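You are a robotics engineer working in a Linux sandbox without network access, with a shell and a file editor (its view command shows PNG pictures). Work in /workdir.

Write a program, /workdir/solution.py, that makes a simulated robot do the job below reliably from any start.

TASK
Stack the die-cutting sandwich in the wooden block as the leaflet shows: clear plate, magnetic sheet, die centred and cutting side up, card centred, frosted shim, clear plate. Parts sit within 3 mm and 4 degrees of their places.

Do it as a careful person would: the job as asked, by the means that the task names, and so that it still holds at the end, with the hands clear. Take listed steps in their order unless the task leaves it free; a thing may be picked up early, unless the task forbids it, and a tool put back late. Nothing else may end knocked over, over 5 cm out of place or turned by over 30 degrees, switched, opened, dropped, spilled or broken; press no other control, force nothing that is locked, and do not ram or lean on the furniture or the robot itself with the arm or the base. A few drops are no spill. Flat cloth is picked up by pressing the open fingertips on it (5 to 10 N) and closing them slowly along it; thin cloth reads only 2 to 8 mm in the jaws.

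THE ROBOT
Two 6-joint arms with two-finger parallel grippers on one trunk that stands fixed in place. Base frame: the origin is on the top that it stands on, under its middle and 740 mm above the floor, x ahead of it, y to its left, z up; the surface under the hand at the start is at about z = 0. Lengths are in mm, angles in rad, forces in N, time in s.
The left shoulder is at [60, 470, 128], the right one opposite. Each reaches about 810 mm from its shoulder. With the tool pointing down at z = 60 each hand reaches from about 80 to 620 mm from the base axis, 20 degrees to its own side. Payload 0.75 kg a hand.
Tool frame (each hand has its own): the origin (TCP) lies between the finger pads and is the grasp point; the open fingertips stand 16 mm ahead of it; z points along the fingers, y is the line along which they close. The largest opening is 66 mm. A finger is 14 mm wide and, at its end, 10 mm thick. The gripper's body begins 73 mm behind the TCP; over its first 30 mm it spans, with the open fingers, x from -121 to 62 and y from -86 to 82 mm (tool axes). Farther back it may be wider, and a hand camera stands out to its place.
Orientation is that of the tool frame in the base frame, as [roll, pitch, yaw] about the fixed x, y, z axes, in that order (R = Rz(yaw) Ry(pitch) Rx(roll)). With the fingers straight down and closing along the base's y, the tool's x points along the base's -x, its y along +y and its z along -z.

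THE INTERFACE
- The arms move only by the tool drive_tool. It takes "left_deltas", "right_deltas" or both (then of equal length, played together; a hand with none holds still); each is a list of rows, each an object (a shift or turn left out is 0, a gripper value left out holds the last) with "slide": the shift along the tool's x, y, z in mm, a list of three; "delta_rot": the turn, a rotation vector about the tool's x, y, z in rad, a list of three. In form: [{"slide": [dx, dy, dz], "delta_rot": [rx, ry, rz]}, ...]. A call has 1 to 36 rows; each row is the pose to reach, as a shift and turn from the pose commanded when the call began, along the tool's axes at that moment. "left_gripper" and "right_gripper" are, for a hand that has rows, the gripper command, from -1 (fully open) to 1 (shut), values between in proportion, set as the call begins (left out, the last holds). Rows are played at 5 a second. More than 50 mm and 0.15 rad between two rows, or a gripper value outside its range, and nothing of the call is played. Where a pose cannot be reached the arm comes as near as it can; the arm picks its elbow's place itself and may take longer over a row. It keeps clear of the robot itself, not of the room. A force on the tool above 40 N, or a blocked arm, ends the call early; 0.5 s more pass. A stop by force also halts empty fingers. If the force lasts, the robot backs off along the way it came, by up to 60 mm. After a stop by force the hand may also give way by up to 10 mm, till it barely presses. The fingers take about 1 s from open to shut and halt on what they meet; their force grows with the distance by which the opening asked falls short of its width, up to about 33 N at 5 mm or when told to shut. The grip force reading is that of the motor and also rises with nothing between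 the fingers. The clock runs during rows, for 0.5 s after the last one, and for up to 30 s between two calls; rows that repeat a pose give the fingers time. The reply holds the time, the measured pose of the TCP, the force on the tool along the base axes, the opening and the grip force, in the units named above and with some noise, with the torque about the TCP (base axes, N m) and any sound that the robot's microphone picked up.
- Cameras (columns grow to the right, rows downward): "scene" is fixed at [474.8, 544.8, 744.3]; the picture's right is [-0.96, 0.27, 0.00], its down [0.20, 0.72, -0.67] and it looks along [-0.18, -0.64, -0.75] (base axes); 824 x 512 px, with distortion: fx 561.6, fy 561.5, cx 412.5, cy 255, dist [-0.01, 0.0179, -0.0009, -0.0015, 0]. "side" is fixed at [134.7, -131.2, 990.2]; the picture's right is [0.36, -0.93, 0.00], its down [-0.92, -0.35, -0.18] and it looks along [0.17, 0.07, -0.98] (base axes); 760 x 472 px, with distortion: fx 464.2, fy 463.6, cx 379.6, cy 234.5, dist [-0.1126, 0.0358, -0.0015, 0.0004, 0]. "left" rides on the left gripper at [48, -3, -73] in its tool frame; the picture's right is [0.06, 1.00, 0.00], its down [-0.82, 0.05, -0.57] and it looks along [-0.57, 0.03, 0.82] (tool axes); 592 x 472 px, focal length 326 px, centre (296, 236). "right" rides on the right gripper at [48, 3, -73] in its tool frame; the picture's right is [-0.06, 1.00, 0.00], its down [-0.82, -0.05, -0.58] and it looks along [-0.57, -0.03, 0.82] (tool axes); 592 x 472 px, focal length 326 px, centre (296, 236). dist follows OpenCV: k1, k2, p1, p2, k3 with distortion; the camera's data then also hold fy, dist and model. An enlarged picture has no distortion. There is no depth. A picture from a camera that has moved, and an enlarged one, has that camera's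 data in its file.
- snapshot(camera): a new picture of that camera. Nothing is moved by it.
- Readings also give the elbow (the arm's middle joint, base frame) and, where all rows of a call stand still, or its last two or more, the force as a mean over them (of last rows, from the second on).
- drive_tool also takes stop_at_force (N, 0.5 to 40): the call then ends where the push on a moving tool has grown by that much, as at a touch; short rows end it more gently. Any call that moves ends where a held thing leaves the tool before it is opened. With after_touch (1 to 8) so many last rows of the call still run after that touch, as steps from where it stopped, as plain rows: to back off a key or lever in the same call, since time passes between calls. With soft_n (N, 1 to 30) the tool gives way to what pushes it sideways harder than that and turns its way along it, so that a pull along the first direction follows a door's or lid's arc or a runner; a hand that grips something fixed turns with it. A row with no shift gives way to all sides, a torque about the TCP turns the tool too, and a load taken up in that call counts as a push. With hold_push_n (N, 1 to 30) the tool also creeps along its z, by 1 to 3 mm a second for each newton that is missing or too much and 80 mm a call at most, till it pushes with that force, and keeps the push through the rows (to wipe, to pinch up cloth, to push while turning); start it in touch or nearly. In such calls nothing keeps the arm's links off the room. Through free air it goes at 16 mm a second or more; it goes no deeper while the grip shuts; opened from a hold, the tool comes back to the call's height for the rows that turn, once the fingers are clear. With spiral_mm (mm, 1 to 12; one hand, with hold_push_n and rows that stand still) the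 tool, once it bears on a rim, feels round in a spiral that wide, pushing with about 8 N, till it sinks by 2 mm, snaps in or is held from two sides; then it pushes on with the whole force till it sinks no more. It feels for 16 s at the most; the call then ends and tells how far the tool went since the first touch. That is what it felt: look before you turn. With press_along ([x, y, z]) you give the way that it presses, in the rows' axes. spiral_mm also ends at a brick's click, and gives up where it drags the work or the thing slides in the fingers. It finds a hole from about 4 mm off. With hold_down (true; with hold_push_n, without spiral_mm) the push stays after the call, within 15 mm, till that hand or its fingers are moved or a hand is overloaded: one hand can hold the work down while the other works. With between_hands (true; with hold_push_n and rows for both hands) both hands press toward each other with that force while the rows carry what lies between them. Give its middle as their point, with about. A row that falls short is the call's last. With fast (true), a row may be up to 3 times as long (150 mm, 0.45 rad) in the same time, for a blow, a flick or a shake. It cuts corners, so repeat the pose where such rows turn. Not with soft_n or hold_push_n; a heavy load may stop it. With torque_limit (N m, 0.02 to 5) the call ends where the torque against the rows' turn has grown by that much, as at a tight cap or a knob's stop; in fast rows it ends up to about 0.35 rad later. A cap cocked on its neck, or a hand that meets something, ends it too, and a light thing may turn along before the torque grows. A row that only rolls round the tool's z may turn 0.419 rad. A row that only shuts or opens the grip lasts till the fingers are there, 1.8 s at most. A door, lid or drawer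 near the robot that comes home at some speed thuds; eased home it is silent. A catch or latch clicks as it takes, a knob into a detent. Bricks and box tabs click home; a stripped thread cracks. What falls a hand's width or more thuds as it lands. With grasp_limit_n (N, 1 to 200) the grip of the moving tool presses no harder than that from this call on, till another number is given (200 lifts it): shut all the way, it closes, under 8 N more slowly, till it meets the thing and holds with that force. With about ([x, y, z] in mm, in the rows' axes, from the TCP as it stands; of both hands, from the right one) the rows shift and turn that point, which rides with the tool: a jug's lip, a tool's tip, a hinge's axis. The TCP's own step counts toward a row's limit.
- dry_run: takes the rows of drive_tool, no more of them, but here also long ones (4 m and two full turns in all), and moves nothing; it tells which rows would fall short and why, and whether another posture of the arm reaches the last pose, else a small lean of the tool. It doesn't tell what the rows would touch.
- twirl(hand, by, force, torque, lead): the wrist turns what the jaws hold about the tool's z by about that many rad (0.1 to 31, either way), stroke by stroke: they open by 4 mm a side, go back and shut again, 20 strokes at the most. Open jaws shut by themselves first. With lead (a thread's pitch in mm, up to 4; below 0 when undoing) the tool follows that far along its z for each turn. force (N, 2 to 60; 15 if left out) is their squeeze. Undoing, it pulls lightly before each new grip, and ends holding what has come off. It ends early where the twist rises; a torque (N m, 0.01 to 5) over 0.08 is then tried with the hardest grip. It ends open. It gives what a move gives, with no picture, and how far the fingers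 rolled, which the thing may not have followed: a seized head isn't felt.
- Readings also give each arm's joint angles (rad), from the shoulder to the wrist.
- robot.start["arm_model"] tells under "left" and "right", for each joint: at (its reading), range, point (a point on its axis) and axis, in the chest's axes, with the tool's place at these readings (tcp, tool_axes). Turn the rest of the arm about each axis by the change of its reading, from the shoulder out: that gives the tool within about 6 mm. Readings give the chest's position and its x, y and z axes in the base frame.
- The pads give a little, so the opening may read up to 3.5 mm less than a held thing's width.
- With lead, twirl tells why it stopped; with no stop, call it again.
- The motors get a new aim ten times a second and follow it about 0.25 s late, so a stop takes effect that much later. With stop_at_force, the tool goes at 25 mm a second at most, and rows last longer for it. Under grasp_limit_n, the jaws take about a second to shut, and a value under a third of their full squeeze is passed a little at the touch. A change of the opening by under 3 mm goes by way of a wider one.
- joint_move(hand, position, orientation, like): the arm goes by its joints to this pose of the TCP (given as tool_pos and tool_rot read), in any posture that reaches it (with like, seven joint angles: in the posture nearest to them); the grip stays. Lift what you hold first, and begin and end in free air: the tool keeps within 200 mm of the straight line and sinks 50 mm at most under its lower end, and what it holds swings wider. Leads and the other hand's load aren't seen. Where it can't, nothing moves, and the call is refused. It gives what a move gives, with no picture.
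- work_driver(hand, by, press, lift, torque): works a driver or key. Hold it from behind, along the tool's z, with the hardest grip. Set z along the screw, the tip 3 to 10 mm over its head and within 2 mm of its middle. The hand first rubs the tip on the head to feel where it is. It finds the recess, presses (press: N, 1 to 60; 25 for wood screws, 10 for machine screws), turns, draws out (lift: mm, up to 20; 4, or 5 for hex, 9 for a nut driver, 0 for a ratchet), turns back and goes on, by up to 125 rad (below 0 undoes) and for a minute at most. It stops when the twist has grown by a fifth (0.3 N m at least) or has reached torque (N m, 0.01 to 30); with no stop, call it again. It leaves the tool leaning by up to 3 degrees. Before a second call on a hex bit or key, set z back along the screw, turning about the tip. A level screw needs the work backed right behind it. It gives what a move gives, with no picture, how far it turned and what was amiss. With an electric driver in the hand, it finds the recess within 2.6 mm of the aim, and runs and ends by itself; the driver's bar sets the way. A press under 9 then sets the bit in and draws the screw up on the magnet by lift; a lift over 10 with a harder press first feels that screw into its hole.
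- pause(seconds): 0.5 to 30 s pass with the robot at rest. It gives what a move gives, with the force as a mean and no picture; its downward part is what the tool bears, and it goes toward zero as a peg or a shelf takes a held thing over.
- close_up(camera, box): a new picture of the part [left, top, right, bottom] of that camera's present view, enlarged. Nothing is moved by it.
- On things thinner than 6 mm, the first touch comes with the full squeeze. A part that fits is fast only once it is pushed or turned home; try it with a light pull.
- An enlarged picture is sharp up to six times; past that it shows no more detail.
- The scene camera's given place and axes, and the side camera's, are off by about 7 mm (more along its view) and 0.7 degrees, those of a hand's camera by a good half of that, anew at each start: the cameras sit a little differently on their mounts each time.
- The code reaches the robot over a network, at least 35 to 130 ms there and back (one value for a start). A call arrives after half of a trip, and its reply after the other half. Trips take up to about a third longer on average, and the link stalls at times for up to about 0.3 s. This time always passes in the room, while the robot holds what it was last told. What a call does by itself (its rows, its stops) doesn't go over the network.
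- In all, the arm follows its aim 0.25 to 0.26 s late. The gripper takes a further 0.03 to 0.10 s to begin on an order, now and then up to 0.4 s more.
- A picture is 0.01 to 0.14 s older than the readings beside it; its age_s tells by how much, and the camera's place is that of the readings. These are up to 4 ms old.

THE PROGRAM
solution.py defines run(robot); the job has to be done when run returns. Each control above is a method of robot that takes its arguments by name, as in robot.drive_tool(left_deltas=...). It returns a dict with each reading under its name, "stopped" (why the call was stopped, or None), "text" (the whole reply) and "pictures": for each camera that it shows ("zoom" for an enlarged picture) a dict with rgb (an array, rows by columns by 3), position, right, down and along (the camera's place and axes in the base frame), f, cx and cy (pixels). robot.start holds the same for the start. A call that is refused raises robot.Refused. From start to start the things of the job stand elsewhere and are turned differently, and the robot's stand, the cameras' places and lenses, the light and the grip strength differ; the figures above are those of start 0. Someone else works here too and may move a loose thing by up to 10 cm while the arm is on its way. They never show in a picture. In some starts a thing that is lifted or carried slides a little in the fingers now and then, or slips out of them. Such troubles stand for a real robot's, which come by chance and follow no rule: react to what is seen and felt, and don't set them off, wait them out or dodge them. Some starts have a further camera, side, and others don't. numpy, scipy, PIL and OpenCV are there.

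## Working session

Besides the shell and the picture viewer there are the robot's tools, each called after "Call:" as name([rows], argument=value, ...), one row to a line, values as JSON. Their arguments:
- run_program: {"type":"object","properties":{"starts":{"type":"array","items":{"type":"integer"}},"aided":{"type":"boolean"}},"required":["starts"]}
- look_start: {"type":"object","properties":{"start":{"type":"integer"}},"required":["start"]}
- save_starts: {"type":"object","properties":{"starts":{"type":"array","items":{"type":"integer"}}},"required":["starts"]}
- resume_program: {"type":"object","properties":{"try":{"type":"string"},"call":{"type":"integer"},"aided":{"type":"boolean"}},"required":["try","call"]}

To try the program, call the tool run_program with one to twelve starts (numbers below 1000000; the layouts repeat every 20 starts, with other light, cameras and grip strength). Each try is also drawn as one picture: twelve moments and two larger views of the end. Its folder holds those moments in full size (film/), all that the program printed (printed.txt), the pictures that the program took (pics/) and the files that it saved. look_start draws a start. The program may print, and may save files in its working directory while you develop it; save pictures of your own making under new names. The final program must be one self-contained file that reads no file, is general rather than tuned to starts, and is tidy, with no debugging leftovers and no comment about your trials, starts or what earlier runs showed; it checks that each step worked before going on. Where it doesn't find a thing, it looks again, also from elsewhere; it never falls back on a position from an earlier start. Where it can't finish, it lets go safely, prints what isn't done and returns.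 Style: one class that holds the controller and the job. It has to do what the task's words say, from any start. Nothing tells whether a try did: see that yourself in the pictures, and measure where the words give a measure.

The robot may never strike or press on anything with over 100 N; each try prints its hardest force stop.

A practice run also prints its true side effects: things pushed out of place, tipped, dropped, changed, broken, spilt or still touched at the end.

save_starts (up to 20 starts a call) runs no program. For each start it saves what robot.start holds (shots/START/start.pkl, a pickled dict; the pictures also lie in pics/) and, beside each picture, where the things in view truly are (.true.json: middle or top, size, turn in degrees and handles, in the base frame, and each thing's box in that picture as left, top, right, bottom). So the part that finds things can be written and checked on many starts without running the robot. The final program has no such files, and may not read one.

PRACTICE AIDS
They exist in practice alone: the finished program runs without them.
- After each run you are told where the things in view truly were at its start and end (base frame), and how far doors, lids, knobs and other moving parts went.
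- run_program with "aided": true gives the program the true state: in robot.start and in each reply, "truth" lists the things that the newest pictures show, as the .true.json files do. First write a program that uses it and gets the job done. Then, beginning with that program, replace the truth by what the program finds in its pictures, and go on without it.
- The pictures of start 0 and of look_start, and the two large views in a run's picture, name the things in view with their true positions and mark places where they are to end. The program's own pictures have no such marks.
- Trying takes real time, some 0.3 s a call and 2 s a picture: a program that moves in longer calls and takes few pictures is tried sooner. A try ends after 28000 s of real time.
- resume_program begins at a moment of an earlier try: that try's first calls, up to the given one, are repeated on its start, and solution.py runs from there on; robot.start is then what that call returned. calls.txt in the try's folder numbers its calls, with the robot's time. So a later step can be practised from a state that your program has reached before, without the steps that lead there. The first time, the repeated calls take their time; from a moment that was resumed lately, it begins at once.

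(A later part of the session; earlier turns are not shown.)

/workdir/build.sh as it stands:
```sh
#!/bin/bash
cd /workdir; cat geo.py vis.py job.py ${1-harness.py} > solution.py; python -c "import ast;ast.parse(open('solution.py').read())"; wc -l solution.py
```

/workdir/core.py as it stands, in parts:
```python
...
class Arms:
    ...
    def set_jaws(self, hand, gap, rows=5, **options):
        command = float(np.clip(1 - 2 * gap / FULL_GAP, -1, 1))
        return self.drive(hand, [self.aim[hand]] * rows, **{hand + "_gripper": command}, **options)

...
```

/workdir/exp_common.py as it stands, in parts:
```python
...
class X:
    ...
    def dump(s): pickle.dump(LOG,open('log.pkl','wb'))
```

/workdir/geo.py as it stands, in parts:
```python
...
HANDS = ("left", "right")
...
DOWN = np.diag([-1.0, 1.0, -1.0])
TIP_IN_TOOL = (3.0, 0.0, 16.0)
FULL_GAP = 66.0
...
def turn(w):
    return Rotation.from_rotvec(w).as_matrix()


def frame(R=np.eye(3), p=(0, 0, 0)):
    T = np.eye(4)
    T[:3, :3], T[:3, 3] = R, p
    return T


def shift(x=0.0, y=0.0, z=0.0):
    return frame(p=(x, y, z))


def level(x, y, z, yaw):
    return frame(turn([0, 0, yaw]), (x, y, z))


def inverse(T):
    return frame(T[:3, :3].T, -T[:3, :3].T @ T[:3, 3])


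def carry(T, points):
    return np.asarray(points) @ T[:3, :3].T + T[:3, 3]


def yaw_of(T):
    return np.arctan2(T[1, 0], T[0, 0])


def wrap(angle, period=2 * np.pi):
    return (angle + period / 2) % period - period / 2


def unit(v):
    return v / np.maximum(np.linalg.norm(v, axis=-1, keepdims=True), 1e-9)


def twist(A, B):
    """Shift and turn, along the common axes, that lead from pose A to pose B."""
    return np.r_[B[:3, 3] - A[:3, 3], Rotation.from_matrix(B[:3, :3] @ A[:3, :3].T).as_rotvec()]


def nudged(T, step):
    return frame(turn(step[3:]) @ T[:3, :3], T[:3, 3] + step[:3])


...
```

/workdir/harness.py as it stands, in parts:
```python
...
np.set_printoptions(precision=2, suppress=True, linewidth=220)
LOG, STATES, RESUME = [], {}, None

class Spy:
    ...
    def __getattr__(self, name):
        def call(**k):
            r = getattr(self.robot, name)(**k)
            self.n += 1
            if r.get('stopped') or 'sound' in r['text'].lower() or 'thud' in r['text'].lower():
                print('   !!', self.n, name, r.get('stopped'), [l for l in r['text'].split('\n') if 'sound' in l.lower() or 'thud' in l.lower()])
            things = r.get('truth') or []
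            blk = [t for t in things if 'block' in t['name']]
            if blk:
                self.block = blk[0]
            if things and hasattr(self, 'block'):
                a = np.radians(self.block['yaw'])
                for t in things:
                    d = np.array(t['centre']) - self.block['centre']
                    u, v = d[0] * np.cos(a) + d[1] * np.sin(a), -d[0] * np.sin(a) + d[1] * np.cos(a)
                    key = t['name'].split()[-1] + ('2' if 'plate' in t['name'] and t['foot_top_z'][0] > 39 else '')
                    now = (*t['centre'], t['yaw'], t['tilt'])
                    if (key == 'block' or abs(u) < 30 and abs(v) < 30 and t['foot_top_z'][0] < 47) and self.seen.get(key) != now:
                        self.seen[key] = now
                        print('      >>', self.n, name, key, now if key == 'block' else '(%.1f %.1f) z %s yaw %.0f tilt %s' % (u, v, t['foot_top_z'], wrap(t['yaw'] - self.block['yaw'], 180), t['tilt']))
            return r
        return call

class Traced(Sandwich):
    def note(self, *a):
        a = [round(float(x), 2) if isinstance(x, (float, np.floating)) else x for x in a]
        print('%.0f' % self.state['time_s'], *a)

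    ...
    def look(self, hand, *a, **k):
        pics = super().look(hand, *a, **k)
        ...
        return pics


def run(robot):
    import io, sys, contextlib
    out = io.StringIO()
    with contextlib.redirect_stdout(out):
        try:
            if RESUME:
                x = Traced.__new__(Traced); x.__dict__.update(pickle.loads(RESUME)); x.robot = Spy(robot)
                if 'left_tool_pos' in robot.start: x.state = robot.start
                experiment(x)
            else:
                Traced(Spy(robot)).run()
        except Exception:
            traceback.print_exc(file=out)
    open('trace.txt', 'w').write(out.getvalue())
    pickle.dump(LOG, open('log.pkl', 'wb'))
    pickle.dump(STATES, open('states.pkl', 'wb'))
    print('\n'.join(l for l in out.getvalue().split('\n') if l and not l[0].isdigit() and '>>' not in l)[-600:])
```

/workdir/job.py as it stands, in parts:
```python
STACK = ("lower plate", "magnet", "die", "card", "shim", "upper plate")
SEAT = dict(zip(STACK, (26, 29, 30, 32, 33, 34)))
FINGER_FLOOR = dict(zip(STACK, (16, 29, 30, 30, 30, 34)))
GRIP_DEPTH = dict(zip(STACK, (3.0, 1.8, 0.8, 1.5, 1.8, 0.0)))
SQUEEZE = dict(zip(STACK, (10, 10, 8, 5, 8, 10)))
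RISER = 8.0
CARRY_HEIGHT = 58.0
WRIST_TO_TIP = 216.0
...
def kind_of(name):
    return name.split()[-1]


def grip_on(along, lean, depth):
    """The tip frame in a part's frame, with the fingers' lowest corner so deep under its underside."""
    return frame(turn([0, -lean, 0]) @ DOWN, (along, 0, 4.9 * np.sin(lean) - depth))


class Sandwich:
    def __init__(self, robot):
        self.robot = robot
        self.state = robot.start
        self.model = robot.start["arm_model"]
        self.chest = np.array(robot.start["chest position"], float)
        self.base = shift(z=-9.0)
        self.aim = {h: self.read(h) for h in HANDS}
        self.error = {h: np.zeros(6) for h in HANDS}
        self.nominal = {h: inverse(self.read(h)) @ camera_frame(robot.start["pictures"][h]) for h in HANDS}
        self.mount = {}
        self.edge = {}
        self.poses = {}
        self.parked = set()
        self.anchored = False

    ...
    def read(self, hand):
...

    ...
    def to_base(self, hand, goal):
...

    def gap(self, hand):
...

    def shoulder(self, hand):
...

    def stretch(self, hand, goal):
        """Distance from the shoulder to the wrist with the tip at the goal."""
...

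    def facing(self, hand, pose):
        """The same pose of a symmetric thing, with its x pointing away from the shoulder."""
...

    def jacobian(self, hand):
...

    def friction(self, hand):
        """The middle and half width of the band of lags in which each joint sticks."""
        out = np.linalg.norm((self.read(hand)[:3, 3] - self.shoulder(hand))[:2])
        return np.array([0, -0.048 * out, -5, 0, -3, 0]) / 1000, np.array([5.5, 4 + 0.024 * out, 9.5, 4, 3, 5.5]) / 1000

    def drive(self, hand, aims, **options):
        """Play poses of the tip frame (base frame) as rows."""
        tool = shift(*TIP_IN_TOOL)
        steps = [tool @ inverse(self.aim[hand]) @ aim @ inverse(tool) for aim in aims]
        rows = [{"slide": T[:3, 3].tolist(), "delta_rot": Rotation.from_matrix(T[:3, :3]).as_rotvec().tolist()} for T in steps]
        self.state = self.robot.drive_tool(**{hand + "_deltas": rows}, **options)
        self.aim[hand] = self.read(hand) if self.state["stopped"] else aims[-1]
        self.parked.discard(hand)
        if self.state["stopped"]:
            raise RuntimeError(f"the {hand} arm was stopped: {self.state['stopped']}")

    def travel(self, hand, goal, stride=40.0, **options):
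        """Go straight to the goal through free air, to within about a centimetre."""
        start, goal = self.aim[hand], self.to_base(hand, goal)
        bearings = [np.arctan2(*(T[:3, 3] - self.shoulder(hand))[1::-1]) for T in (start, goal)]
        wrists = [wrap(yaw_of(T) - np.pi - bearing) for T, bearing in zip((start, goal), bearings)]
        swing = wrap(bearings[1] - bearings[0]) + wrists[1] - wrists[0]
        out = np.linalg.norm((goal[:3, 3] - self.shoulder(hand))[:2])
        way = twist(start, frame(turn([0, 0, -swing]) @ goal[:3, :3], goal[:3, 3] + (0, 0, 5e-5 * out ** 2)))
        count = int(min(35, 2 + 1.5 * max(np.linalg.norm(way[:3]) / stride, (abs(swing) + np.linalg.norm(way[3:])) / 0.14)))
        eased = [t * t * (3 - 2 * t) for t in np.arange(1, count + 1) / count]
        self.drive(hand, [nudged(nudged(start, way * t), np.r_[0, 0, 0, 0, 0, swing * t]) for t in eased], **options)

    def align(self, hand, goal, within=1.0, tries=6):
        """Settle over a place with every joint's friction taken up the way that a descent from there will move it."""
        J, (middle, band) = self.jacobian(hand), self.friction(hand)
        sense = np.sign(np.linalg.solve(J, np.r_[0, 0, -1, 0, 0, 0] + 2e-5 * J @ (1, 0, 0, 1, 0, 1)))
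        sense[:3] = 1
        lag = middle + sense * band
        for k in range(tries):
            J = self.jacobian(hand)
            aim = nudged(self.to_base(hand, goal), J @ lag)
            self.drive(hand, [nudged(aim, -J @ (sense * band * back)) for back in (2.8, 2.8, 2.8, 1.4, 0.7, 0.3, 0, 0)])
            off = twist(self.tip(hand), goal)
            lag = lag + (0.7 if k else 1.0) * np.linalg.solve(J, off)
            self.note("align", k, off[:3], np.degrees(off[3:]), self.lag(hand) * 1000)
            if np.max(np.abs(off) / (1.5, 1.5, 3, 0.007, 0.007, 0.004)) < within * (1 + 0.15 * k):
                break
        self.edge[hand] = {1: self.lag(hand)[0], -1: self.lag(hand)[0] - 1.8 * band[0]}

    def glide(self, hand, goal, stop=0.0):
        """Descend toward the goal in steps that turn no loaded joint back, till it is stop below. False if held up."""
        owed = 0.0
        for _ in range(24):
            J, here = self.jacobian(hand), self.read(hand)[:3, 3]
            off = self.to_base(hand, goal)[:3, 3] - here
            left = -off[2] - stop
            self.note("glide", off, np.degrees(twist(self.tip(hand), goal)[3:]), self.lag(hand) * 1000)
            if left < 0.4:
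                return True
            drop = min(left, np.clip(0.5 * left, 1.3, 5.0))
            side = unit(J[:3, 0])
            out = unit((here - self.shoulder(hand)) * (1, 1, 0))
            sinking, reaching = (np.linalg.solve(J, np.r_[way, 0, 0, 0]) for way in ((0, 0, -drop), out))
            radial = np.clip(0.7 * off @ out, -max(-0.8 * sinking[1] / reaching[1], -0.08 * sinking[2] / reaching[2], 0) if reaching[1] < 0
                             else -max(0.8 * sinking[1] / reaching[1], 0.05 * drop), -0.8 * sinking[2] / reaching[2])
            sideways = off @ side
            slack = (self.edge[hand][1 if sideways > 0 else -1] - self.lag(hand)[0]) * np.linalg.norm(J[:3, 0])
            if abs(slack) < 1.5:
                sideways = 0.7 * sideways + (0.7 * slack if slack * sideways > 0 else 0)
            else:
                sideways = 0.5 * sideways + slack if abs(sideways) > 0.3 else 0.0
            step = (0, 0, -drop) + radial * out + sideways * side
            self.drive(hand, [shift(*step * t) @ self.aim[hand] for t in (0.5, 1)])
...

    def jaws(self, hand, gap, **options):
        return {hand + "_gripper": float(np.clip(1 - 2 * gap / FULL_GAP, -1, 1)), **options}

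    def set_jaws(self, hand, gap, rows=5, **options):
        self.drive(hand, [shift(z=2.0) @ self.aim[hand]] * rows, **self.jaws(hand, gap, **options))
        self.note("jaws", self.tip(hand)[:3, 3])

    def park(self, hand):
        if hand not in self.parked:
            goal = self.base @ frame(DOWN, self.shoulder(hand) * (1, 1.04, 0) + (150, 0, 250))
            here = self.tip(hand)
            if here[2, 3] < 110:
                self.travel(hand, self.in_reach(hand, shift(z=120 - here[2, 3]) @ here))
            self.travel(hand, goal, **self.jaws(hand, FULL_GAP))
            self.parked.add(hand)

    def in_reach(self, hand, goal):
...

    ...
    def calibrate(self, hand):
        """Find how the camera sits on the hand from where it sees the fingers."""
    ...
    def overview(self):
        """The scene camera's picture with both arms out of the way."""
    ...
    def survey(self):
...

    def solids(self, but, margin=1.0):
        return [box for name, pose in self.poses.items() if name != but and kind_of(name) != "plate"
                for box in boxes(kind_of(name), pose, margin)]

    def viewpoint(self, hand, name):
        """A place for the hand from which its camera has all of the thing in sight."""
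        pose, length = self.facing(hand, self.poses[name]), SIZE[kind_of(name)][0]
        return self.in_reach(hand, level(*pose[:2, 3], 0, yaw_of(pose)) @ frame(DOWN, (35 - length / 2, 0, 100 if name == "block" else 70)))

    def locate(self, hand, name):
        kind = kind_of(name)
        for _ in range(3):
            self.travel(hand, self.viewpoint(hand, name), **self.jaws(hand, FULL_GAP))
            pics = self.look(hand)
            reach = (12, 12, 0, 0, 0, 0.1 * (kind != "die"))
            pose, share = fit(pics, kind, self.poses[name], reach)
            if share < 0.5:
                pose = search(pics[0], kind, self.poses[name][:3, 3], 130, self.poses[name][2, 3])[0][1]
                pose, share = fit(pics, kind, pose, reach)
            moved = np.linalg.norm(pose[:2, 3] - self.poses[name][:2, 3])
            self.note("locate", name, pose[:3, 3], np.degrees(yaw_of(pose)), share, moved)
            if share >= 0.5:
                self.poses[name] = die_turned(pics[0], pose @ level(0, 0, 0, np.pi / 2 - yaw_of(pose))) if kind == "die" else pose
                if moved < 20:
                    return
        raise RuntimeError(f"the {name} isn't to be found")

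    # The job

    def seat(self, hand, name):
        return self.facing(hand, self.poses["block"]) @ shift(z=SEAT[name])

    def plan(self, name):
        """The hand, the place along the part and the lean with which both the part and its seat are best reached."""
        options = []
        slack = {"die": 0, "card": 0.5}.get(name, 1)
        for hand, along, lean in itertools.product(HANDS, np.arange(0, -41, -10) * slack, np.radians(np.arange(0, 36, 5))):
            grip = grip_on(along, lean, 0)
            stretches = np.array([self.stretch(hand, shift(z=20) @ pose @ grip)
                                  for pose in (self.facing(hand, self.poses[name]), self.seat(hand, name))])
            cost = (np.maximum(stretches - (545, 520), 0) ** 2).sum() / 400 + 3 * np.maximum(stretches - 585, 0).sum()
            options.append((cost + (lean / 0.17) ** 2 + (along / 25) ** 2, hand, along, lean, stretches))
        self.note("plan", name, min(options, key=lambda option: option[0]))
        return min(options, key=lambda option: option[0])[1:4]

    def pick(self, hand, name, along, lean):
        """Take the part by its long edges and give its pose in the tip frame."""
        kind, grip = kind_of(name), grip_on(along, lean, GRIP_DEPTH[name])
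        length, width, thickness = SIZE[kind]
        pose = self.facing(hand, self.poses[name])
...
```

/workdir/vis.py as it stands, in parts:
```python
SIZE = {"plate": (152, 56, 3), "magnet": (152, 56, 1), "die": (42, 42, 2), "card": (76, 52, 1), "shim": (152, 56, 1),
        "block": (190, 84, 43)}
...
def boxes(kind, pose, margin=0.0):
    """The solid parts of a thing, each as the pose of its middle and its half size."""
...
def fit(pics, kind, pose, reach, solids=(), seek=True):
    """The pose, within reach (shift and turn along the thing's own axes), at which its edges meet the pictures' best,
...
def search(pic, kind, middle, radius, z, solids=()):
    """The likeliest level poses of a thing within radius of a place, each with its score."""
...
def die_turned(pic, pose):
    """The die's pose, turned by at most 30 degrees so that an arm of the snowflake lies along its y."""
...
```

```bash
cd /workdir && cp job.py job_v1.py && python - <<'P'
import re
s=open('job.py').read()
def rep(a,b,n=1):
    global s
    assert s.count(a)>=1,a
    s=s.replace(a,b) if n==0 else s.replace(a,b,n)
def between(a,b,new):
    global s
    i=s.index(a); j=s.index(b,i); s=s[:i]+new+s[j:]
rep("GRIP_DEPTH = dict(zip(STACK, (3.0, 1.8, 0.8, 1.5, 1.8, 0.0)))","GRIP_DEPTH = dict(zip(STACK, (3.0, 2.0, -0.2, 1.8, 2.0, 0.5)))\nDROP = dict(zip(STACK, (2.0, 2.0, -0.3, 2.0, 2.5, 2.5)))")
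rep("CARRY_HEIGHT = 58.0","CARRY_HEIGHT = 66.0")
rep('''def grip_on(along, lean, depth):
    """The tip frame in a part's frame, with the fingers' lowest corner so deep under its underside."""
    return frame(turn([0, -lean, 0]) @ DOWN, (along, 0, 4.9 * np.sin(lean) - depth))
''','''def grip_on(name, along, lean):
    """The tip frame in a part's frame. The die is taken between two of the snowflake's points."""
    spin = np.radians(15) if name == "die" else 0
    return frame(turn([0, 0, spin]) @ turn([0, -lean, 0]) @ DOWN, (along, 0, 4.9 * np.sin(lean) - GRIP_DEPTH[name]))


class Mishap(Exception):
    """A step didn't work, and is worth another try."""
''')
rep('''        self.aim = {h: self.read(h) for h in HANDS}
''','''        self.bias = {h: np.zeros(6) for h in HANDS}
        self.stiction = {}
        self.aim = {h: self.rest_aim(h) for h in HANDS}
''')
rep("        self.edge = {}\n","        self.swing_middle = {}\n        self.held = {}\n")
between("    def friction(self, hand):","    def travel(",'''    def friction(self, hand):
        """The middle and half width of the band of lags in which each joint sticks."""
        out = np.linalg.norm((self.read(hand)[:3, 3] - self.shoulder(hand))[:2])
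        middle, band = np.array([(0, -0.048 * out, -5, 0, -3, 0), (5.5, 4 + 0.024 * out, 9.5, 4, 3, 5.5)]) / 1000
        return middle + self.bias[hand], band * self.stiction.get(hand, 1)

    def rest_aim(self, hand):
        """The command under which the arm would rest where it is."""
        return nudged(self.read(hand), self.jacobian(hand) @ self.friction(hand)[0])

    def feel(self, hand):
        """Rock all joints both ways in free air to learn their friction."""
        J, (middle, band), start, lags = self.jacobian(hand), self.friction(hand), self.aim[hand], []
        for shares in ((1, 2, 2.6, 2.9, 3, 3), (1, -1, -2, -2.6, -2.9, -3, -3)):
            self.drive(hand, [nudged(start, J @ band * share) for share in shares])
            lags.append(self.lag(hand))
        self.stiction[hand] = np.clip((lags[0] - lags[1]) / 2 / band, 0.3, 2.0)
        self.bias[hand] += (lags[0] + lags[1]) / 2 - middle
        self.note("feel", hand, self.stiction[hand], self.bias[hand] * 1000, self.friction(hand)[1] * 1000)

    def drive(self, hand, aims, **options):
        """Play poses of the tip frame (base frame) as rows."""
        way = twist(self.aim[hand], aims[0])
        count = int(max(np.linalg.norm(way[:3]) / 25, np.linalg.norm(way[3:]) / 0.1)) + 1
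        aims = [nudged(self.aim[hand], way * k / count) for k in range(1, count)] + aims
        tool = shift(*TIP_IN_TOOL)
        steps = [tool @ inverse(self.aim[hand]) @ aim @ inverse(tool) for aim in aims]
        rows = [{"slide": T[:3, 3].tolist(), "delta_rot": Rotation.from_matrix(T[:3, :3]).as_rotvec().tolist()} for T in steps]
        self.state = self.robot.drive_tool(**{hand + "_deltas": rows}, **options)
        self.aim[hand] = self.rest_aim(hand) if self.state["stopped"] else aims[-1]
        self.parked.discard(hand)
        if self.state["stopped"]:
            raise Mishap(f"the {hand} arm was stopped: {self.state['stopped']}")

''')
between("    def align(self","    def jaws(self",'''    def align(self, hand, goal, within=1.0, tries=6):
        """Settle over a place with every joint's friction taken up the way that a descent from there will move it."""
        J, (middle, band) = self.jacobian(hand), self.friction(hand)
        sense = np.sign(np.linalg.solve(J, np.r_[0, 0, -1, 0, 0, 0] + 2e-5 * J @ (1, 0, 0, 1, 0, 1)))
        sense[:3] = 1
        lag = middle + sense * band
        for k in range(tries):
            J = self.jacobian(hand)
            aim = nudged(self.to_base(hand, goal), J @ lag)
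            self.drive(hand, [nudged(aim, -J @ (sense * band * back)) for back in (3.2, 3.2, 3.2, 1.4, 0.7, 0.3, 0, 0)])
            off = twist(self.tip(hand), goal)
            lag = lag + (0.7 if k else 1.0) * np.linalg.solve(J, off)
            self.note("align", k, off[:3], np.degrees(off[3:]), self.lag(hand) * 1000)
            if np.max(np.abs(off) / (1.2, 1.2, 3, 0.007, 0.007, 0.005)) < within * (1 + 0.15 * k):
                break
        self.bias[hand] += 0.5 * np.clip(lag - middle - sense * band, -0.01, 0.01)
        self.swing_middle[hand] = self.lag(hand)[0] - band[0]

    def glide(self, hand, goal, stop=0.0):
        """Descend toward the goal in steps that turn no loaded joint back, till it is stop below. False if held up."""
        owed, stuck = 0.0, 0
        for _ in range(24):
            J, here, band = self.jacobian(hand), self.read(hand)[:3, 3], self.friction(hand)[1]
            off = self.to_base(hand, goal)[:3, 3] - here
            left = -off[2] - stop
            self.note("glide", off, np.degrees(twist(self.tip(hand), goal)[3:]), self.lag(hand) * 1000)
            if left < 0.4:
                return True
            drop = min(left, np.clip(0.5 * left, 1.3, 5.0))
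            out, arm = unit((here - self.shoulder(hand)) * (1, 1, 0)), np.linalg.norm(J[:3, 0])
            sinking, reaching = (np.linalg.solve(J, np.r_[way, 0, 0, 0]) for way in ((0, 0, -drop), out))
            least = max(-0.8 * sinking[1] / reaching[1], -0.08 * sinking[2] / reaching[2], 0) if reaching[1] < 0 \\
                else max(0.8 * sinking[1] / reaching[1], 0.05 * drop)
            radial = np.clip(0.7 * off @ out, -least, -0.8 * sinking[2] / reaching[2])
            swing = off @ J[:3, 0] / arm ** 2
            lead = np.sign(swing) * band[0] * (0.8 + 0.15 * stuck) + 0.7 * swing if abs(swing * arm) > 0.35 else 0.0
            step = np.r_[(0, 0, -drop) + radial * out, 0, 0, 0] + J[:, 0] * (self.swing_middle[hand] + lead - self.lag(hand)[0])
            self.drive(hand, [nudged(self.aim[hand], step * t) for t in (0.5, 1)])
            went = self.read(hand)[:3, 3] - here
            stuck = min(stuck + 1, 4) if lead and abs(went @ J[:3, 0]) < 0.15 * arm else 0
            owed = max(0.0, owed + drop + went[2])
            if owed > 4.5:
                return False
        return False

    def settle(self, hand):
        """End a descent by easing the shoulder, which would otherwise creep on."""
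        self.drive(hand, [nudged(self.aim[hand], -0.5 * self.jacobian(hand)[:, 1] * self.friction(hand)[1][1])])
        self.note("settle", self.tip(hand)[:3, 3])

    def rise(self, hand, height):
        """Go straight up after a descent, with the joints' friction turned round first."""
        J, (_, band) = self.jacobian(hand), self.friction(hand)
        lifting = np.linalg.solve(J, np.r_[0, 0, 1, 0, 0, 0])
        slack = J @ (band * (0, -1.4, -1.9, 0, 1.9 * np.sign(lifting[4]), 0))
        self.drive(hand, [nudged(self.aim[hand], slack * min(1, 3 * t) + np.r_[0, 0, height * t * t, 0, 0, 0]) for t in np.arange(1, 7) / 6])
        self.note("rise", self.tip(hand)[:3, 3], self.gap(hand))

''')
rep("[shift(z=2.0) @ self.aim[hand]] * rows","[self.aim[hand]] * rows")
rep("self.travel(hand, goal, **self.jaws(hand, FULL_GAP))\n            self.parked","self.travel(hand, goal)\n            self.parked")
between("    def solids(self","    def viewpoint(",'''    def solids(self, but, margin=1.0):
        poses = {**self.poses, **{name: self.tip(hand) @ held for hand, (name, held) in self.held.items()}}
        return [box for name, pose in poses.items() if name != but and kind_of(name) != "plate"
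                for box in boxes(kind_of(name), pose, margin)]

''')
between("    def locate(self","def run(robot):",'''    def locate(self, hand, name):
        kind = kind_of(name)
        enough = 0.35 if kind == "plate" else 0.5
        for _ in range(4):
            self.travel(hand, self.viewpoint(hand, name), **({} if hand in self.held else self.jaws(hand, FULL_GAP)))
            pics = self.look(hand)
            reach = (12, 12, 0, 0, 0, 0.1 * (kind != "die"))
            solids = self.solids(name) if hand in self.held else ()
            pose, share = fit(pics, kind, self.poses[name], reach, solids)
            if share < enough:
                options = []
                for z in (0,) if kind == "block" else (0, RISER):
                    options.append(fit(pics, kind, search(pics[0], kind, self.poses[name][:3, 3], 150, z, solids)[0][1], reach, solids))
                pose, share = max(options, key=lambda option: option[1])
            moved = np.linalg.norm(pose[:2, 3] - self.poses[name][:2, 3])
            self.note("locate", name, pose[:3, 3], np.degrees(yaw_of(pose)), share, moved)
            if share >= enough:
                self.poses[name] = die_turned(pics[0], pose @ level(0, 0, 0, np.pi / 2 - yaw_of(pose))) if kind == "die" else pose
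                if moved < 20:
                    return
            else:
                self.poses[name] = search(self.overview(), kind, self.poses[name][:3, 3], 150, 0)[0][1]
        raise RuntimeError(f"the {name} isn't to be found")

    # The job

    def seat(self, hand, name):
        return self.facing(hand, self.poses["block"]) @ shift(z=SEAT[name])

    def plan(self, name):
        """The hand and the grip with which both the part and its seat are best reached."""
        options = []
        slack = {"die": 0, "card": 0.5}.get(name, 1)
        for hand, along, lean in itertools.product(HANDS, np.arange(0, -41, -10) * slack, np.radians(np.arange(0, 36, 5))):
            grip = grip_on(name, along, lean)
            stretches = np.array([self.stretch(hand, shift(z=20) @ pose @ grip)
                                  for pose in (self.facing(hand, self.poses[name]), self.seat(hand, name))])
            cost = (np.maximum(stretches - (545, 520), 0) ** 2).sum() / 400 + 3 * np.maximum(stretches - 585, 0).sum()
            options.append((cost + (lean / 0.17) ** 2 + (along / 25) ** 2, hand, grip))
            best = (options[-1][0], hand, along, np.degrees(lean), stretches) if options[-1][0] <= min(o[0] for o in options) else best
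        self.note("plan", name, *best)
        return min(options, key=lambda option: option[0])[1:]

    def pick(self, hand, name, grip):
        """Take the part by its long edges and note its pose in the tip frame."""
        kind = kind_of(name)
        length, width, thickness = SIZE[kind]
        turns = float(kind != "die")
        pose = self.facing(hand, self.poses[name])
        self.travel(hand, shift(z=28) @ pose @ grip, **self.jaws(hand, width + 12))
        self.look(hand)
        self.align(hand, shift(z=14) @ pose @ grip, within=1.5)
        pose, share = fit(self.look(hand), kind, pose, (4, 4, 0, 0, 0, 0.02 * turns))
        self.note("hover", name, pose[:3, 3], share)
        if share < 0.25:
            raise Mishap(f"the {name} is no longer where it was")
        self.glide(hand, shift(z=0.6) @ pose @ grip)
        self.settle(hand)
        self.set_jaws(hand, 0, rows=8, grasp_limit_n=SQUEEZE[name])
        if abs(self.gap(hand) - width + 1) > 3.5:
            raise Mishap(f"the fingers missed the {name}")
        pics = self.look(hand, carry(pose, (length / 2 * turns, 0, 0)))
        pose, share = fit(pics[:1], kind, pose, (4, 4, 0, 0, 0, 0.03 * turns))
        pose, share = fit(pics, kind, pose, (1, 1, 0, 0, 0, 0.01 * turns))
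        if kind == "die":
            pose = die_turned(pics[0], pose)
        self.held[hand] = name, inverse(self.tip(hand)) @ pose
        self.note("shut", name, pose[:3, 3], np.degrees(yaw_of(pose)), share, self.gap(hand), twist(grip, inverse(self.held[hand][1])))
        self.rise(hand, 20)
        self.travel(hand, self.in_reach(hand, shift(z=CARRY_HEIGHT - pose[2, 3]) @ pose @ inverse(self.held[hand][1])), stride=20)

    def over_seat(self, hand, height=None):
        """The pose of the tip that holds its part over the seat: at the given height, or else where it is let go."""
        name, held = self.held[hand]
        tip = self.seat(hand, name) @ inverse(held)
        lowest = carry(inverse(self.poses["block"]) @ tip, [(x, y, 0) for x in (-4.9, 4.9) for y in (-28, 28)])[:, 2].min()
        rest = max(DROP[name], FINGER_FLOOR[name] + min(DROP[name], 1.0) - lowest)
        return shift(z=rest if height is None else height - SEAT[name]) @ tip

    def sight_in(self, hand, reach):
        """See where the block is and how the part sits in the fingers. False if the block isn't where it was."""
        name, held = self.held[hand]
        kind, block = kind_of(name), self.facing(hand, self.poses["block"])
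        if self.gap(hand) < SIZE[kind][1] - 5:
            raise Mishap(f"the {name} slipped out")
        pics = self.look(hand, carry(block, (75, 0, 40)))
        seen, share = fit(pics, kind, self.tip(hand) @ held, (2 * reach, 1, reach, 0, 0.02 * reach, 0.01 * (kind != "die")))
        self.note("held", twist(self.tip(hand) @ held, seen), share)
        pose, share = fit(pics, "block", block, (reach, reach, 0, 0, 0, reach / 150), self.solids("block"))
        self.note("block", twist(block, pose), share)
        if share > 0.6:
            self.poses["block"] = pose
        return share > 0.3

    def place(self, hand):
        name = self.held[hand][0]
        kind = kind_of(name)
        for attempt in range(4):
            back = self.facing(hand, self.poses["block"])[:3, 0] * (-15 if SIZE[kind][0] > 100 else 0)
            self.travel(hand, self.in_reach(hand, shift(*back) @ self.over_seat(hand, CARRY_HEIGHT)), stride=25)
            if not self.sight_in(hand, 3):
                self.locate(hand, "block")
                continue
            self.align(hand, self.over_seat(hand, 52))
            self.sight_in(hand, 1.5)
            self.glide(hand, self.over_seat(hand), stop=4.0)
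            self.sight_in(hand, 1.5)
            self.glide(hand, self.over_seat(hand))
            self.settle(hand)
            off = twist(self.tip(hand), self.over_seat(hand))
            self.note("gate", name, off[:3], np.degrees(off[3:]))
            if np.hypot(*off[:2]) < 1.3 + 0.3 * attempt and off[2] > -2 or attempt == 3:
                break
            self.rise(hand, 20)
        self.set_jaws(hand, SIZE[kind][1] + 12, rows=6)
        del self.held[hand]
        self.rise(hand, 20)
        self.poses[name] = self.seat(hand, name)
        self.look(hand, carry(self.poses[name], (75 * (SIZE[kind][0] > 100), 0, 5)))
        self.travel(hand, self.viewpoint(hand, "block"), **self.jaws(hand, FULL_GAP))
        self.look(hand)

    def run(self):
        for hand in HANDS:
            self.calibrate(hand)
        self.survey()
        last = None
        for name in STACK:
            for _ in range(3):
                try:
                    hand, grip = self.plan(name)
                    if hand != last:
                        if last:
                            self.park(last)
                        self.locate(hand, "block")
                        if hand not in self.stiction:
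                            self.feel(hand)
                        last = hand
                    self.locate(hand, name)
                    self.pick(hand, name, grip)
                    self.place(hand)
                    break
                except Mishap as mishap:
                    print("MISHAP", mishap)
                    if self.gap(hand) > 30 and hand in self.held:
                        raise
                    self.held.pop(hand, None)
                    self.set_jaws(hand, FULL_GAP)
                    self.travel(hand, self.in_reach(hand, shift(z=40) @ self.tip(hand)))
                    self.look(hand)
        self.park(last)


''')
open('job.py','w').write(s)

h=open('harness.py').read()
i=h.index("            things = r.get('truth')"); j=h.index("            return r\n")
h=h[:i]+'''            things = r.get('truth') or []
            TRUTH.append((self.n, name, r.get('time_s'), things, r.get('left_finger_gap'), r.get('right_finger_gap')))
            blk = [t for t in things if 'block' in t['name']]
            if blk:
                self.block = blk[0]
            if things and hasattr(self, 'block'):
                a = np.radians(self.block['yaw'])
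                for t in things:
                    d = np.array(t['centre']) - self.block['centre']
                    u, v = d[0] * np.cos(a) + d[1] * np.sin(a), -d[0] * np.sin(a) + d[1] * np.cos(a)
                    key = t['name'].split()[-1] + ('2' if 'plate' in t['name'] and t['foot_top_z'][0] > 39 else '')
                    now = (*t['centre'], t['yaw'], t['tilt'])
                    if (key == 'block' or abs(u) < 30 and abs(v) < 30 and t['foot_top_z'][0] < 47) and self.seen.get(key) != now:
                        self.seen[key] = now
                        print('      >>', self.n, name, key, now if key == 'block' else '(%.1f %.1f) z %s yaw %.0f tilt %s' % (u, v, t['foot_top_z'], wrap(t['yaw'] - self.block['yaw'], 180), t['tilt']))
'''+h[j:]
h=h.replace("LOG, STATES, RESUME = [], {}, None","LOG, STATES, TRUTH, RESUME = [], {}, [], None")
h=h.replace("    pickle.dump(STATES, open('states.pkl', 'wb'))\n","    pickle.dump(STATES, open('states.pkl', 'wb'))\n    pickle.dump((robot.start.get('truth'), TRUTH), open('truth.pkl', 'wb'))\n")
open('harness.py','w').write(h)
P
./build.sh
```

```text
963 solution.py
```

Call:
run_program(starts=[10,1,7], aided=true)

```text
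start 10: the program ran to its end; ended at 195 s after 124 calls; force stops 0; side effects: narrow magnet is still touched; picture: runs/020_start10/film.png
truly, at the start (base frame, mm): lay-up block middle [225.0, 70.0, 31.0], turned -90.0 degrees; narrow cutting plate middle [195.0, 280.0, 19.0], turned -90.0 degrees; narrow magnetic sheet middle [325.0, -140.0, 18.0], turned -90.0 degrees; snowflake die middle [345.0, 130.0, 18.0], turned -90.0 degrees; card panel middle [345.0, 25.0, 18.0], turned -90.0 degrees; narrow frosted shim middle [325.0, 280.0, 18.0], turned -90.0 degrees; narrow cutting plate middle [195.0, -140.0, 19.0], turned -90.0 degrees; green project board middle [270.0, 70.0, 9.0], turned -90.0 degrees; sandwich leaflet middle [544.0, 53.0, 133.0], turned -89.0 degrees
truly, at the end (base frame, mm): lay-up block middle [168.0, 99.0, 31.0], turned -89.0 degrees; narrow cutting plate middle [195.0, 280.0, 19.0], turned -90.0 degrees; narrow magnetic sheet middle [227.0, -501.0, 249.0], turned 179.0 degrees; snowflake die middle [345.0, 130.0, 18.0], turned -90.0 degrees; card panel middle [345.0, 25.0, 18.0], turned -90.0 degrees; narrow frosted shim middle [325.0, 280.0, 18.0], turned -90.0 degrees; narrow cutting plate middle [170.0, 93.0, 45.0], turned -88.0 degrees
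Traceback (most recent call last):
  File "solution.py", line 956, in run
    Traced(Spy(robot)).run()
    ~~~~~~~~~~~~~~~~~~~~~~^^
  File "solution.py", line 871, in run
    self.place(hand)
    ~~~~~~~~~~^^^^^^
  File "solution.py", line 832, in place
    self.locate(hand, "block")
    ~~~~~~~~~~~^^^^^^^^^^^^^^^
  File "solution.py", line 753, in locate
    raise RuntimeError(f"the {name} isn't to be found")
RuntimeError: the block isn't to be found

start 1: the program ran to its end; ended at 323 s after 276 calls; force stops 0; side effects: none; picture: runs/020_start1/film.png
truly, at the start (base frame, mm): lay-up block middle [166.0, 103.0, 31.0], turned -26.0 degrees; narrow cutting plate middle [185.0, 295.0, 19.0], turned -95.0 degrees; narrow magnetic sheet middle [278.0, -135.0, 18.0], turned -95.0 degrees; snowflake die middle [322.0, 132.0, 18.0], turned -95.0 degrees; card panel middle [312.0, 28.0, 18.0], turned -95.0 degrees; narrow frosted shim middle [315.0, 283.0, 18.0], turned -95.0 degrees; narrow cutting plate middle [149.0, -124.0, 19.0], turned -95.0 degrees; green project board middle [242.0, 79.0, 9.0], turned -95.0 degrees; sandwich leaflet middle [539.0, 180.0, 133.0], turned -91.0 degrees
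truly, at the end (base frame, mm): lay-up block middle [166.0, 106.0, 31.0], turned -25.0 degrees; narrow cutting plate middle [166.0, 107.0, 45.0], turned -24.0 degrees; narrow magnetic sheet middle [167.0, 106.0, 39.0], turned -24.0 degrees; snowflake die middle [167.0, 104.0, 40.0], turned -24.0 degrees; card panel middle [168.0, 108.0, 42.0], turned -24.0 degrees; narrow frosted shim middle [166.0, 107.0, 43.0], turned -25.0 degrees; narrow cutting plate middle [166.0, 107.0, 37.0], turned -25.0 degrees
   !! 105 drive_tool stopped in row 6 (left hand): the held thing left the tool; the commanded pose is now the measured one []
MISHAP the left arm was stopped: stopped in row 6 (left hand): the held thing left the tool; the commanded pose is now the measured one

start 7: the program ran to its end; ended at 152 s after 89 calls; force stops 0; side effects: none; picture: runs/020_start7/film.png
truly, at the start (base frame, mm): lay-up block middle [221.0, 19.0, 31.0], turned -99.0 degrees; narrow cutting plate middle [182.0, 209.0, 19.0], turned -90.0 degrees; narrow magnetic sheet middle [316.0, -210.0, 18.0], turned -90.0 degrees; snowflake die middle [333.0, 60.0, 18.0], turned -90.0 degrees; card panel middle [334.0, -45.0, 18.0], turned -90.0 degrees; narrow frosted shim middle [312.0, 210.0, 18.0], turned -90.0 degrees; narrow cutting plate middle [186.0, -211.0, 19.0], turned -90.0 degrees; green project board middle [259.0, 0.0, 9.0], turned -90.0 degrees; sandwich leaflet middle [535.0, 11.0, 133.0], turned -87.0 degrees
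truly, at the end (base frame, mm): lay-up block middle [178.0, 3.0, 31.0], turned -99.0 degrees; narrow cutting plate middle [182.0, 209.0, 19.0], turned -90.0 degrees; narrow magnetic sheet middle [218.0, -127.0, 22.0], turned -112.0 degrees; snowflake die middle [333.0, 60.0, 18.0], turned -90.0 degrees; card panel middle [334.0, -45.0, 18.0], turned -90.0 degrees; narrow frosted shim middle [312.0, 210.0, 18.0], turned -90.0 degrees; narrow cutting plate middle [194.0, -214.0, 19.0], turned -88.0 degrees; green project board middle [259.0, 0.0, 9.0], turned -90.0 degrees; sandwich leaflet middle [535.0, 11.0, 133.0], turned -87.0 degrees
    self.drive(hand, [nudged(nudged(start, way * t), np.r_[0, 0, 0, 0, 0, swing * t]) for t in eased], **options)
    ~~~~~~~~~~^^^^^^^^^^^^^^^^^^^^^^^^^^^^^^^^^^^^^^^^^^^^^^^^^^^^^^^^^^^^^^^^^^^^^^^^^^^^^^^^^^^^^^^^^^^^^^^^^^^
  File "solution.py", line 934, in drive
    return super().drive(*a, **k)
           ~~~~~~~~~~~~~^^^^^^^^^
  File "solution.py", line 569, in drive
    raise Mishap(f"the {hand} arm was stopped: {self.state['stopped']}")
<run_path>.Mishap: the right arm was stopped: stopped in row 7 (right hand): the held thing left the tool; the commanded pose is now the measured one
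```

```bash
cd /workdir; cat runs/020_start10/trace.txt | cut -c1-190 | grep -v glide | head -120
```

```text
      >> 1 drive_tool block (225.0, 70.0, 31.0, -90.0, 0)
7 survey plate [(np.float32(1.37), array([-74., 212.])), (np.float32(1.2), array([ -74., -194.])), (np.float32(0.78), array([-74., 158.]))]
7 survey magnet [(np.float32(0.85), array([  56., -208.])), (np.float32(0.61), array([-220.,  190.])), (np.float32(0.57), array([-238.,  -10.]))]
7 survey die [(np.float32(0.92), array([75., 59.])), (np.float32(0.48), array([ 179., -217.])), (np.float32(0.46), array([179., -73.]))]
7 survey card [(np.float32(0.95), array([ 76., -44.])), (np.float32(0.17), array([76.,  6.])), (np.float32(0.17), array([ 76., -94.]))]
7 survey shim [(np.float32(0.93), array([ 56., 210.])), (np.float32(0.6), array([ 234., -158.])), (np.float32(0.51), array([ 56., 260.]))]
7 survey block [(np.float32(0.7), array([-39.,   7.])), (np.float32(0.27), array([185., 107.])), (np.float32(0.24), array([-39., -63.]))]
7 plan lower plate 2.0 left -20 10.0 [556.1  389.16]
18 look #0 c5 run locate True [0.   0.   0.86] [-1.22  2.   -0.16] tip [-53.43  82.06  99.16] gap 66.1
18 locate block [-44.87   0.25   0.  ] 89.98 0.85 8.95
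      >> 6 drive_tool block (172.0, 87.0, 31.0, -89.0, 0)
23 feel left [0.64 0.89 0.5  0.3  0.7  0.49] [ 0.68 -1.58 -3.08 -2.24 -0.45  4.67] [ 3.51 11.37  4.72  1.2   2.09  2.7 ]
25 look #1 c9 run locate True [3.29 0.77 1.04] [-0.76  2.38 -0.96] tip [ -73.46 -131.51   72.22] gap 66.1
25 locate lower plate [ -75.28 -209.51    8.  ] 89.91 0.5 15.56
27 look #2 c11 run pick True [ 4.57 -0.08  1.5 ] [-1.04  2.01 -0.81] tip [ -72.58 -185.2    37.96] gap 66.1
30 align 0 [ 0.14  0.16 -1.09] [ 0.31  0.05 -0.19] [  3.85  -8.81 -10.11  -0.96   1.49   4.01]
30 look #3 c13 run pick True [4.82 1.32 0.81] [-0.61  1.94 -0.68] tip [ -75.13 -188.28   20.25] gap 66.1
30 hover lower plate [ -74.99 -211.34    8.  ] 0.99
35 settle [ -75.31 -189.37    6.05]
38 jaws [ -75.69 -188.14    7.56]
38 look #4 c21 run pick True [4.79 1.14 1.66] [-0.68  2.03 -0.63] tip [ -75.72 -188.31    8.4 ] gap 55.7
38 shut lower plate [ -74.29 -215.51    8.  ] -89.49 0.5 55.7 [-7.21 -1.18  2.55 -0.    0.02 -0.01]
41 rise [ -75.76 -189.46   25.8 ] 55.7
46 look #5 c26 place sight_in True [1.6  0.87 1.03] [-1.01  1.64  0.16] tip [-51.3   43.55  62.49] gap 55.7
46 held [-1.14  5.69  2.96 -0.    0.   -0.  ] 0.62
46 block [-1.39  0.1   0.    0.    0.   -0.  ] 0.28
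49 look #6 c28 place locate True [1.17 0.76 1.12] [-0.96  2.   -0.09] tip [-47.79  65.5   95.98] gap 55.7
49 locate block [-90.54   6.19   0.  ] 91.78 0.38 46.05
62 look #7 c33 place locate True [-0.49 -0.17  0.08] [-0.84  2.01 -0.08] tip [-92.98  91.52  97.23] gap 55.7
62 locate block [-97.57  17.06   0.  ] 91.36 0.79 11.24
64 look #8 c36 place sight_in True [0.69 0.41 0.46] [-0.87  1.64  0.09] tip [-96.94  62.16  70.91] gap 55.7
64 held [-1.21  5.52  2.83 -0.    0.   -0.  ] 0.77
64 block [-0.1   0.09  0.    0.    0.   -0.  ] 0.77
67 align 0 [ 0.16 -0.76  0.2 ] [-0.05 -0.24 -0.09] [ 6.16 -3.29 -9.29 -5.87 -2.14  3.  ]
67 look #9 c39 place sight_in True [1.76 1.1  0.71] [-0.83  1.52  0.23] tip [-98.57  45.77  52.45] gap 55.7
67 held [-1.23  4.19  2.93  0.01  0.    0.  ] 0.84
67 block [0.03 0.26 0.   0.   0.   0.  ] 0.77
      >> 43 drive_tool plate2 (-4.0 -0.9) z [43.0, 55.0] yaw 0 tilt 3
      >> 44 drive_tool block (172.0, 88.0, 31.0, -89.0, 0)
      >> 44 drive_tool plate (-3.0 -0.9) z [37.0, 55.0] yaw 0 tilt 6
      >> 45 drive_tool plate (-4.0 -0.9) z [35.0, 55.0] yaw 0 tilt 6
      >> 46 drive_tool plate (-3.0 -0.9) z [35.0, 55.0] yaw 0 tilt 6
75 look #10 c48 place sight_in True [1.96 0.86 0.88] [-0.78  1.55  0.36] tip [-99.33  43.59  33.82] gap 55.5
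75 held [-0.71  0.39 -1.47  0.03  0.   -0.  ] 0.0
75 block [-0.19  0.42  0.    0.    0.   -0.  ] 0.65
      >> 49 drive_tool plate (-3.0 -0.9) z [35.0, 53.0] yaw 0 tilt 6
      >> 50 drive_tool plate (-2.0 -1.0) z [35.0, 52.0] yaw 0 tilt 5
      >> 51 drive_tool plate (-2.0 -1.0) z [35.0, 51.0] yaw 0 tilt 5
      >> 52 drive_tool plate (-1.0 -1.0) z [35.0, 50.0] yaw 0 tilt 5
      >> 53 drive_tool block (170.0, 93.0, 31.0, -89.0, 0)
      >> 53 drive_tool plate (-1.0 0.0) z [35.0, 41.0] yaw 0 tilt 1
      >> 54 drive_tool plate (-1.0 -1.0) z [35.0, 41.0] yaw 0 tilt 1
83 settle [-101.01   46.56   23.91]
83 gate lower plate [ 1.38 -1.55  4.49] [ 0.88  0.37 -0.04]
      >> 55 drive_tool block (168.0, 99.0, 31.0, -89.0, 0)
84 rise [-103.08   52.93   39.62] 55.5
86 look #11 c58 place sight_in True [0.83 0.5  0.96] [-0.85  1.67  0.23] tip [-105.3    67.41   59.13] gap 55.5
86 held [ 0.65 -6.73 -0.97  0.03  0.    0.  ] 0.57
86 block [-3.65 -2.45  0.    0.    0.   -0.  ] 0.36
89 align 0 [-0.42  0.47  0.61] [ 0.04  0.07 -0.15] [ 4.81 -4.97 -8.36 -1.64  0.96 -2.19]
89 look #12 c61 place sight_in True [1.66 0.97 0.62] [-0.88  1.6   0.23] tip [-98.38  45.    51.46] gap 55.5
89 held [ 0.24 -2.34  0.29  0.02  0.   -0.  ] 0.46
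89 block [ 0.63 -0.01  0.    0.    0.   -0.  ] 0.26
95 look #13 c68 place sight_in True [1.96 0.88 0.73] [-0.69  1.47  0.35] tip [-100.45   42.94   36.06] gap 55.5
95 held [ 0.51 -2.49  1.11 -0.02 -0.    0.  ] 0.52
95 block [ 1.78 -0.05  0.    0.    0.    0.  ] 0.34
      >> 69 drive_tool plate (6.0 1.9) z [38.0, 55.0] yaw 1 tilt 5
      >> 70 drive_tool plate (6.0 1.9) z [36.0, 55.0] yaw 1 tilt 6
      >> 71 drive_tool plate (6.0 1.9) z [35.0, 55.0] yaw 1 tilt 6
100 settle [-100.6    45.78   28.16]
100 gate lower plate [ 0.97 -0.78  0.24] [0.41 0.17 0.14]
102 jaws [-99.84  46.64  27.67]
104 rise [-100.08   48.21   45.37] 65.8
104 look #14 c76 run place True [1.62 0.89 0.73] [-0.74  1.55  0.32] tip [-100.41   48.21   45.37] gap 65.8
106 look #15 c78 run place True [-1.16 -0.61 -1.03] [-0.35  1.66  0.14] tip [-103.8    81.44   91.75] gap 65.8
106 plan magnet 2.08 right -20 10.0 [404.69 532.47]
116 look #16 c82 run locate True [ 2.27  7.26 -1.74] [ 1.04 -2.71  4.44] tip [-92.   -39.7  100.46] gap 66.0
116 locate block [-101.37   28.8     0.  ] -88.95 0.85 11.53
121 feel right [0.83 0.81 0.52 0.46 0.3  1.  ] [ 2.32 -0.07 -3.17 -2.32  2.09  0.02] [ 4.54 13.27  4.94  1.86  0.9   5.51]
124 look #17 c86 run locate True [ 6.92  4.08 -1.35] [-0.12 -2.63  5.16] tip [  57.68 -251.91   64.94] gap 66.0
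124 locate magnet [  55.12 -209.85    8.  ] 89.99 0.97 2.05
126 look #18 c88 run pick True [ 5.84  3.72 -1.51] [-0.18 -3.2   5.2 ] tip [  50.43 -232.4    30.46] gap 66.0
128 align 0 [-0.65 -0.12  1.01] [ 0.    0.07 -0.22] [  7.34 -11.54  -1.97   0.13   0.56  -1.11]
128 look #19 c90 run pick True [ 5.18  3.62 -1.41] [-0.37 -3.27  5.32] tip [  55.12 -229.84   19.94] gap 66.0
128 hover magnet [  55.09 -210.12    8.  ] 0.96
134 settle [  54.32 -231.07    6.14]
138 jaws [  54.12 -231.16    5.94]
138 look #20 c99 run pick True [ 5.5   3.98 -1.21] [-0.34 -3.29  5.41] tip [  54.44 -230.81    6.14] gap 55.4
138 shut magnet [  54.47 -209.78    8.  ] 89.99 0.98 55.4 [-1.03  0.02 -0.71 -0.    0.    0.01]
140 rise [  54.13 -230.17   25.05] 55.4
146 look #21 c104 place sight_in True [ 1.08  6.57 -1.56] [ 1.09 -3.33  4.57] tip [-104.3   -10.72   66.6 ] gap 55.4
146 held [ 0.    0.4  -0.16  0.    0.    0.  ] 1.0
146 block [-0.2  0.1  0.   0.   0.   0. ] 0.08
148 look #22 c106 place locate True [ 1.18  8.6  -4.13] [ 0.36 -3.48  4.05] tip [-103.24  -31.96   98.35] gap 55.4
148 locate block [-179.6   145.23    0.  ] 87.71 0.13 140.27
161 look #23 c111 place locate True [ 1.    8.76 -4.82] [ 0.27 -3.64  4.05] tip [-92.89 -37.13 100.64] gap 55.4
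161 locate block [-174.73  143.19    0.  ] 90.63 0.23 140.61
174 look #24 c116 place locate True [ 1.05  8.67 -4.63] [ 0.4  -3.59  4.02] tip [-92.86 -36.77 101.32] gap 55.4
174 locate block [-175.    144.06    0.  ] 90.74 0.2 141.74
187 look #25 c121 place locate True [ 0.69  8.9  -4.9 ] [ 0.3  -3.61  4.02] tip [-93.15 -36.52 101.97] gap 55.4
187 locate block [-171.74  125.94    0.  ] 93.0 0.36 124.97
Traceback (most recent call last):
  File "solution.py", line 956, in run
    Traced(Spy(robot)).run()
    ~~~~~~~~~~~~~~~~~~~~~~^^
  File "solution.py", line 871, in run
    self.place(hand)
    ~~~~~~~~~~^^^^^^
  File "solution.py", line 832, in place
    self.locate(hand, "block")
    ~~~~~~~~~~~^^^^^^^^^^^^^^^
  File "solution.py", line 753, in locate
    raise RuntimeError(f"the {name} isn't to be found")
RuntimeError: the block isn't to be found
```

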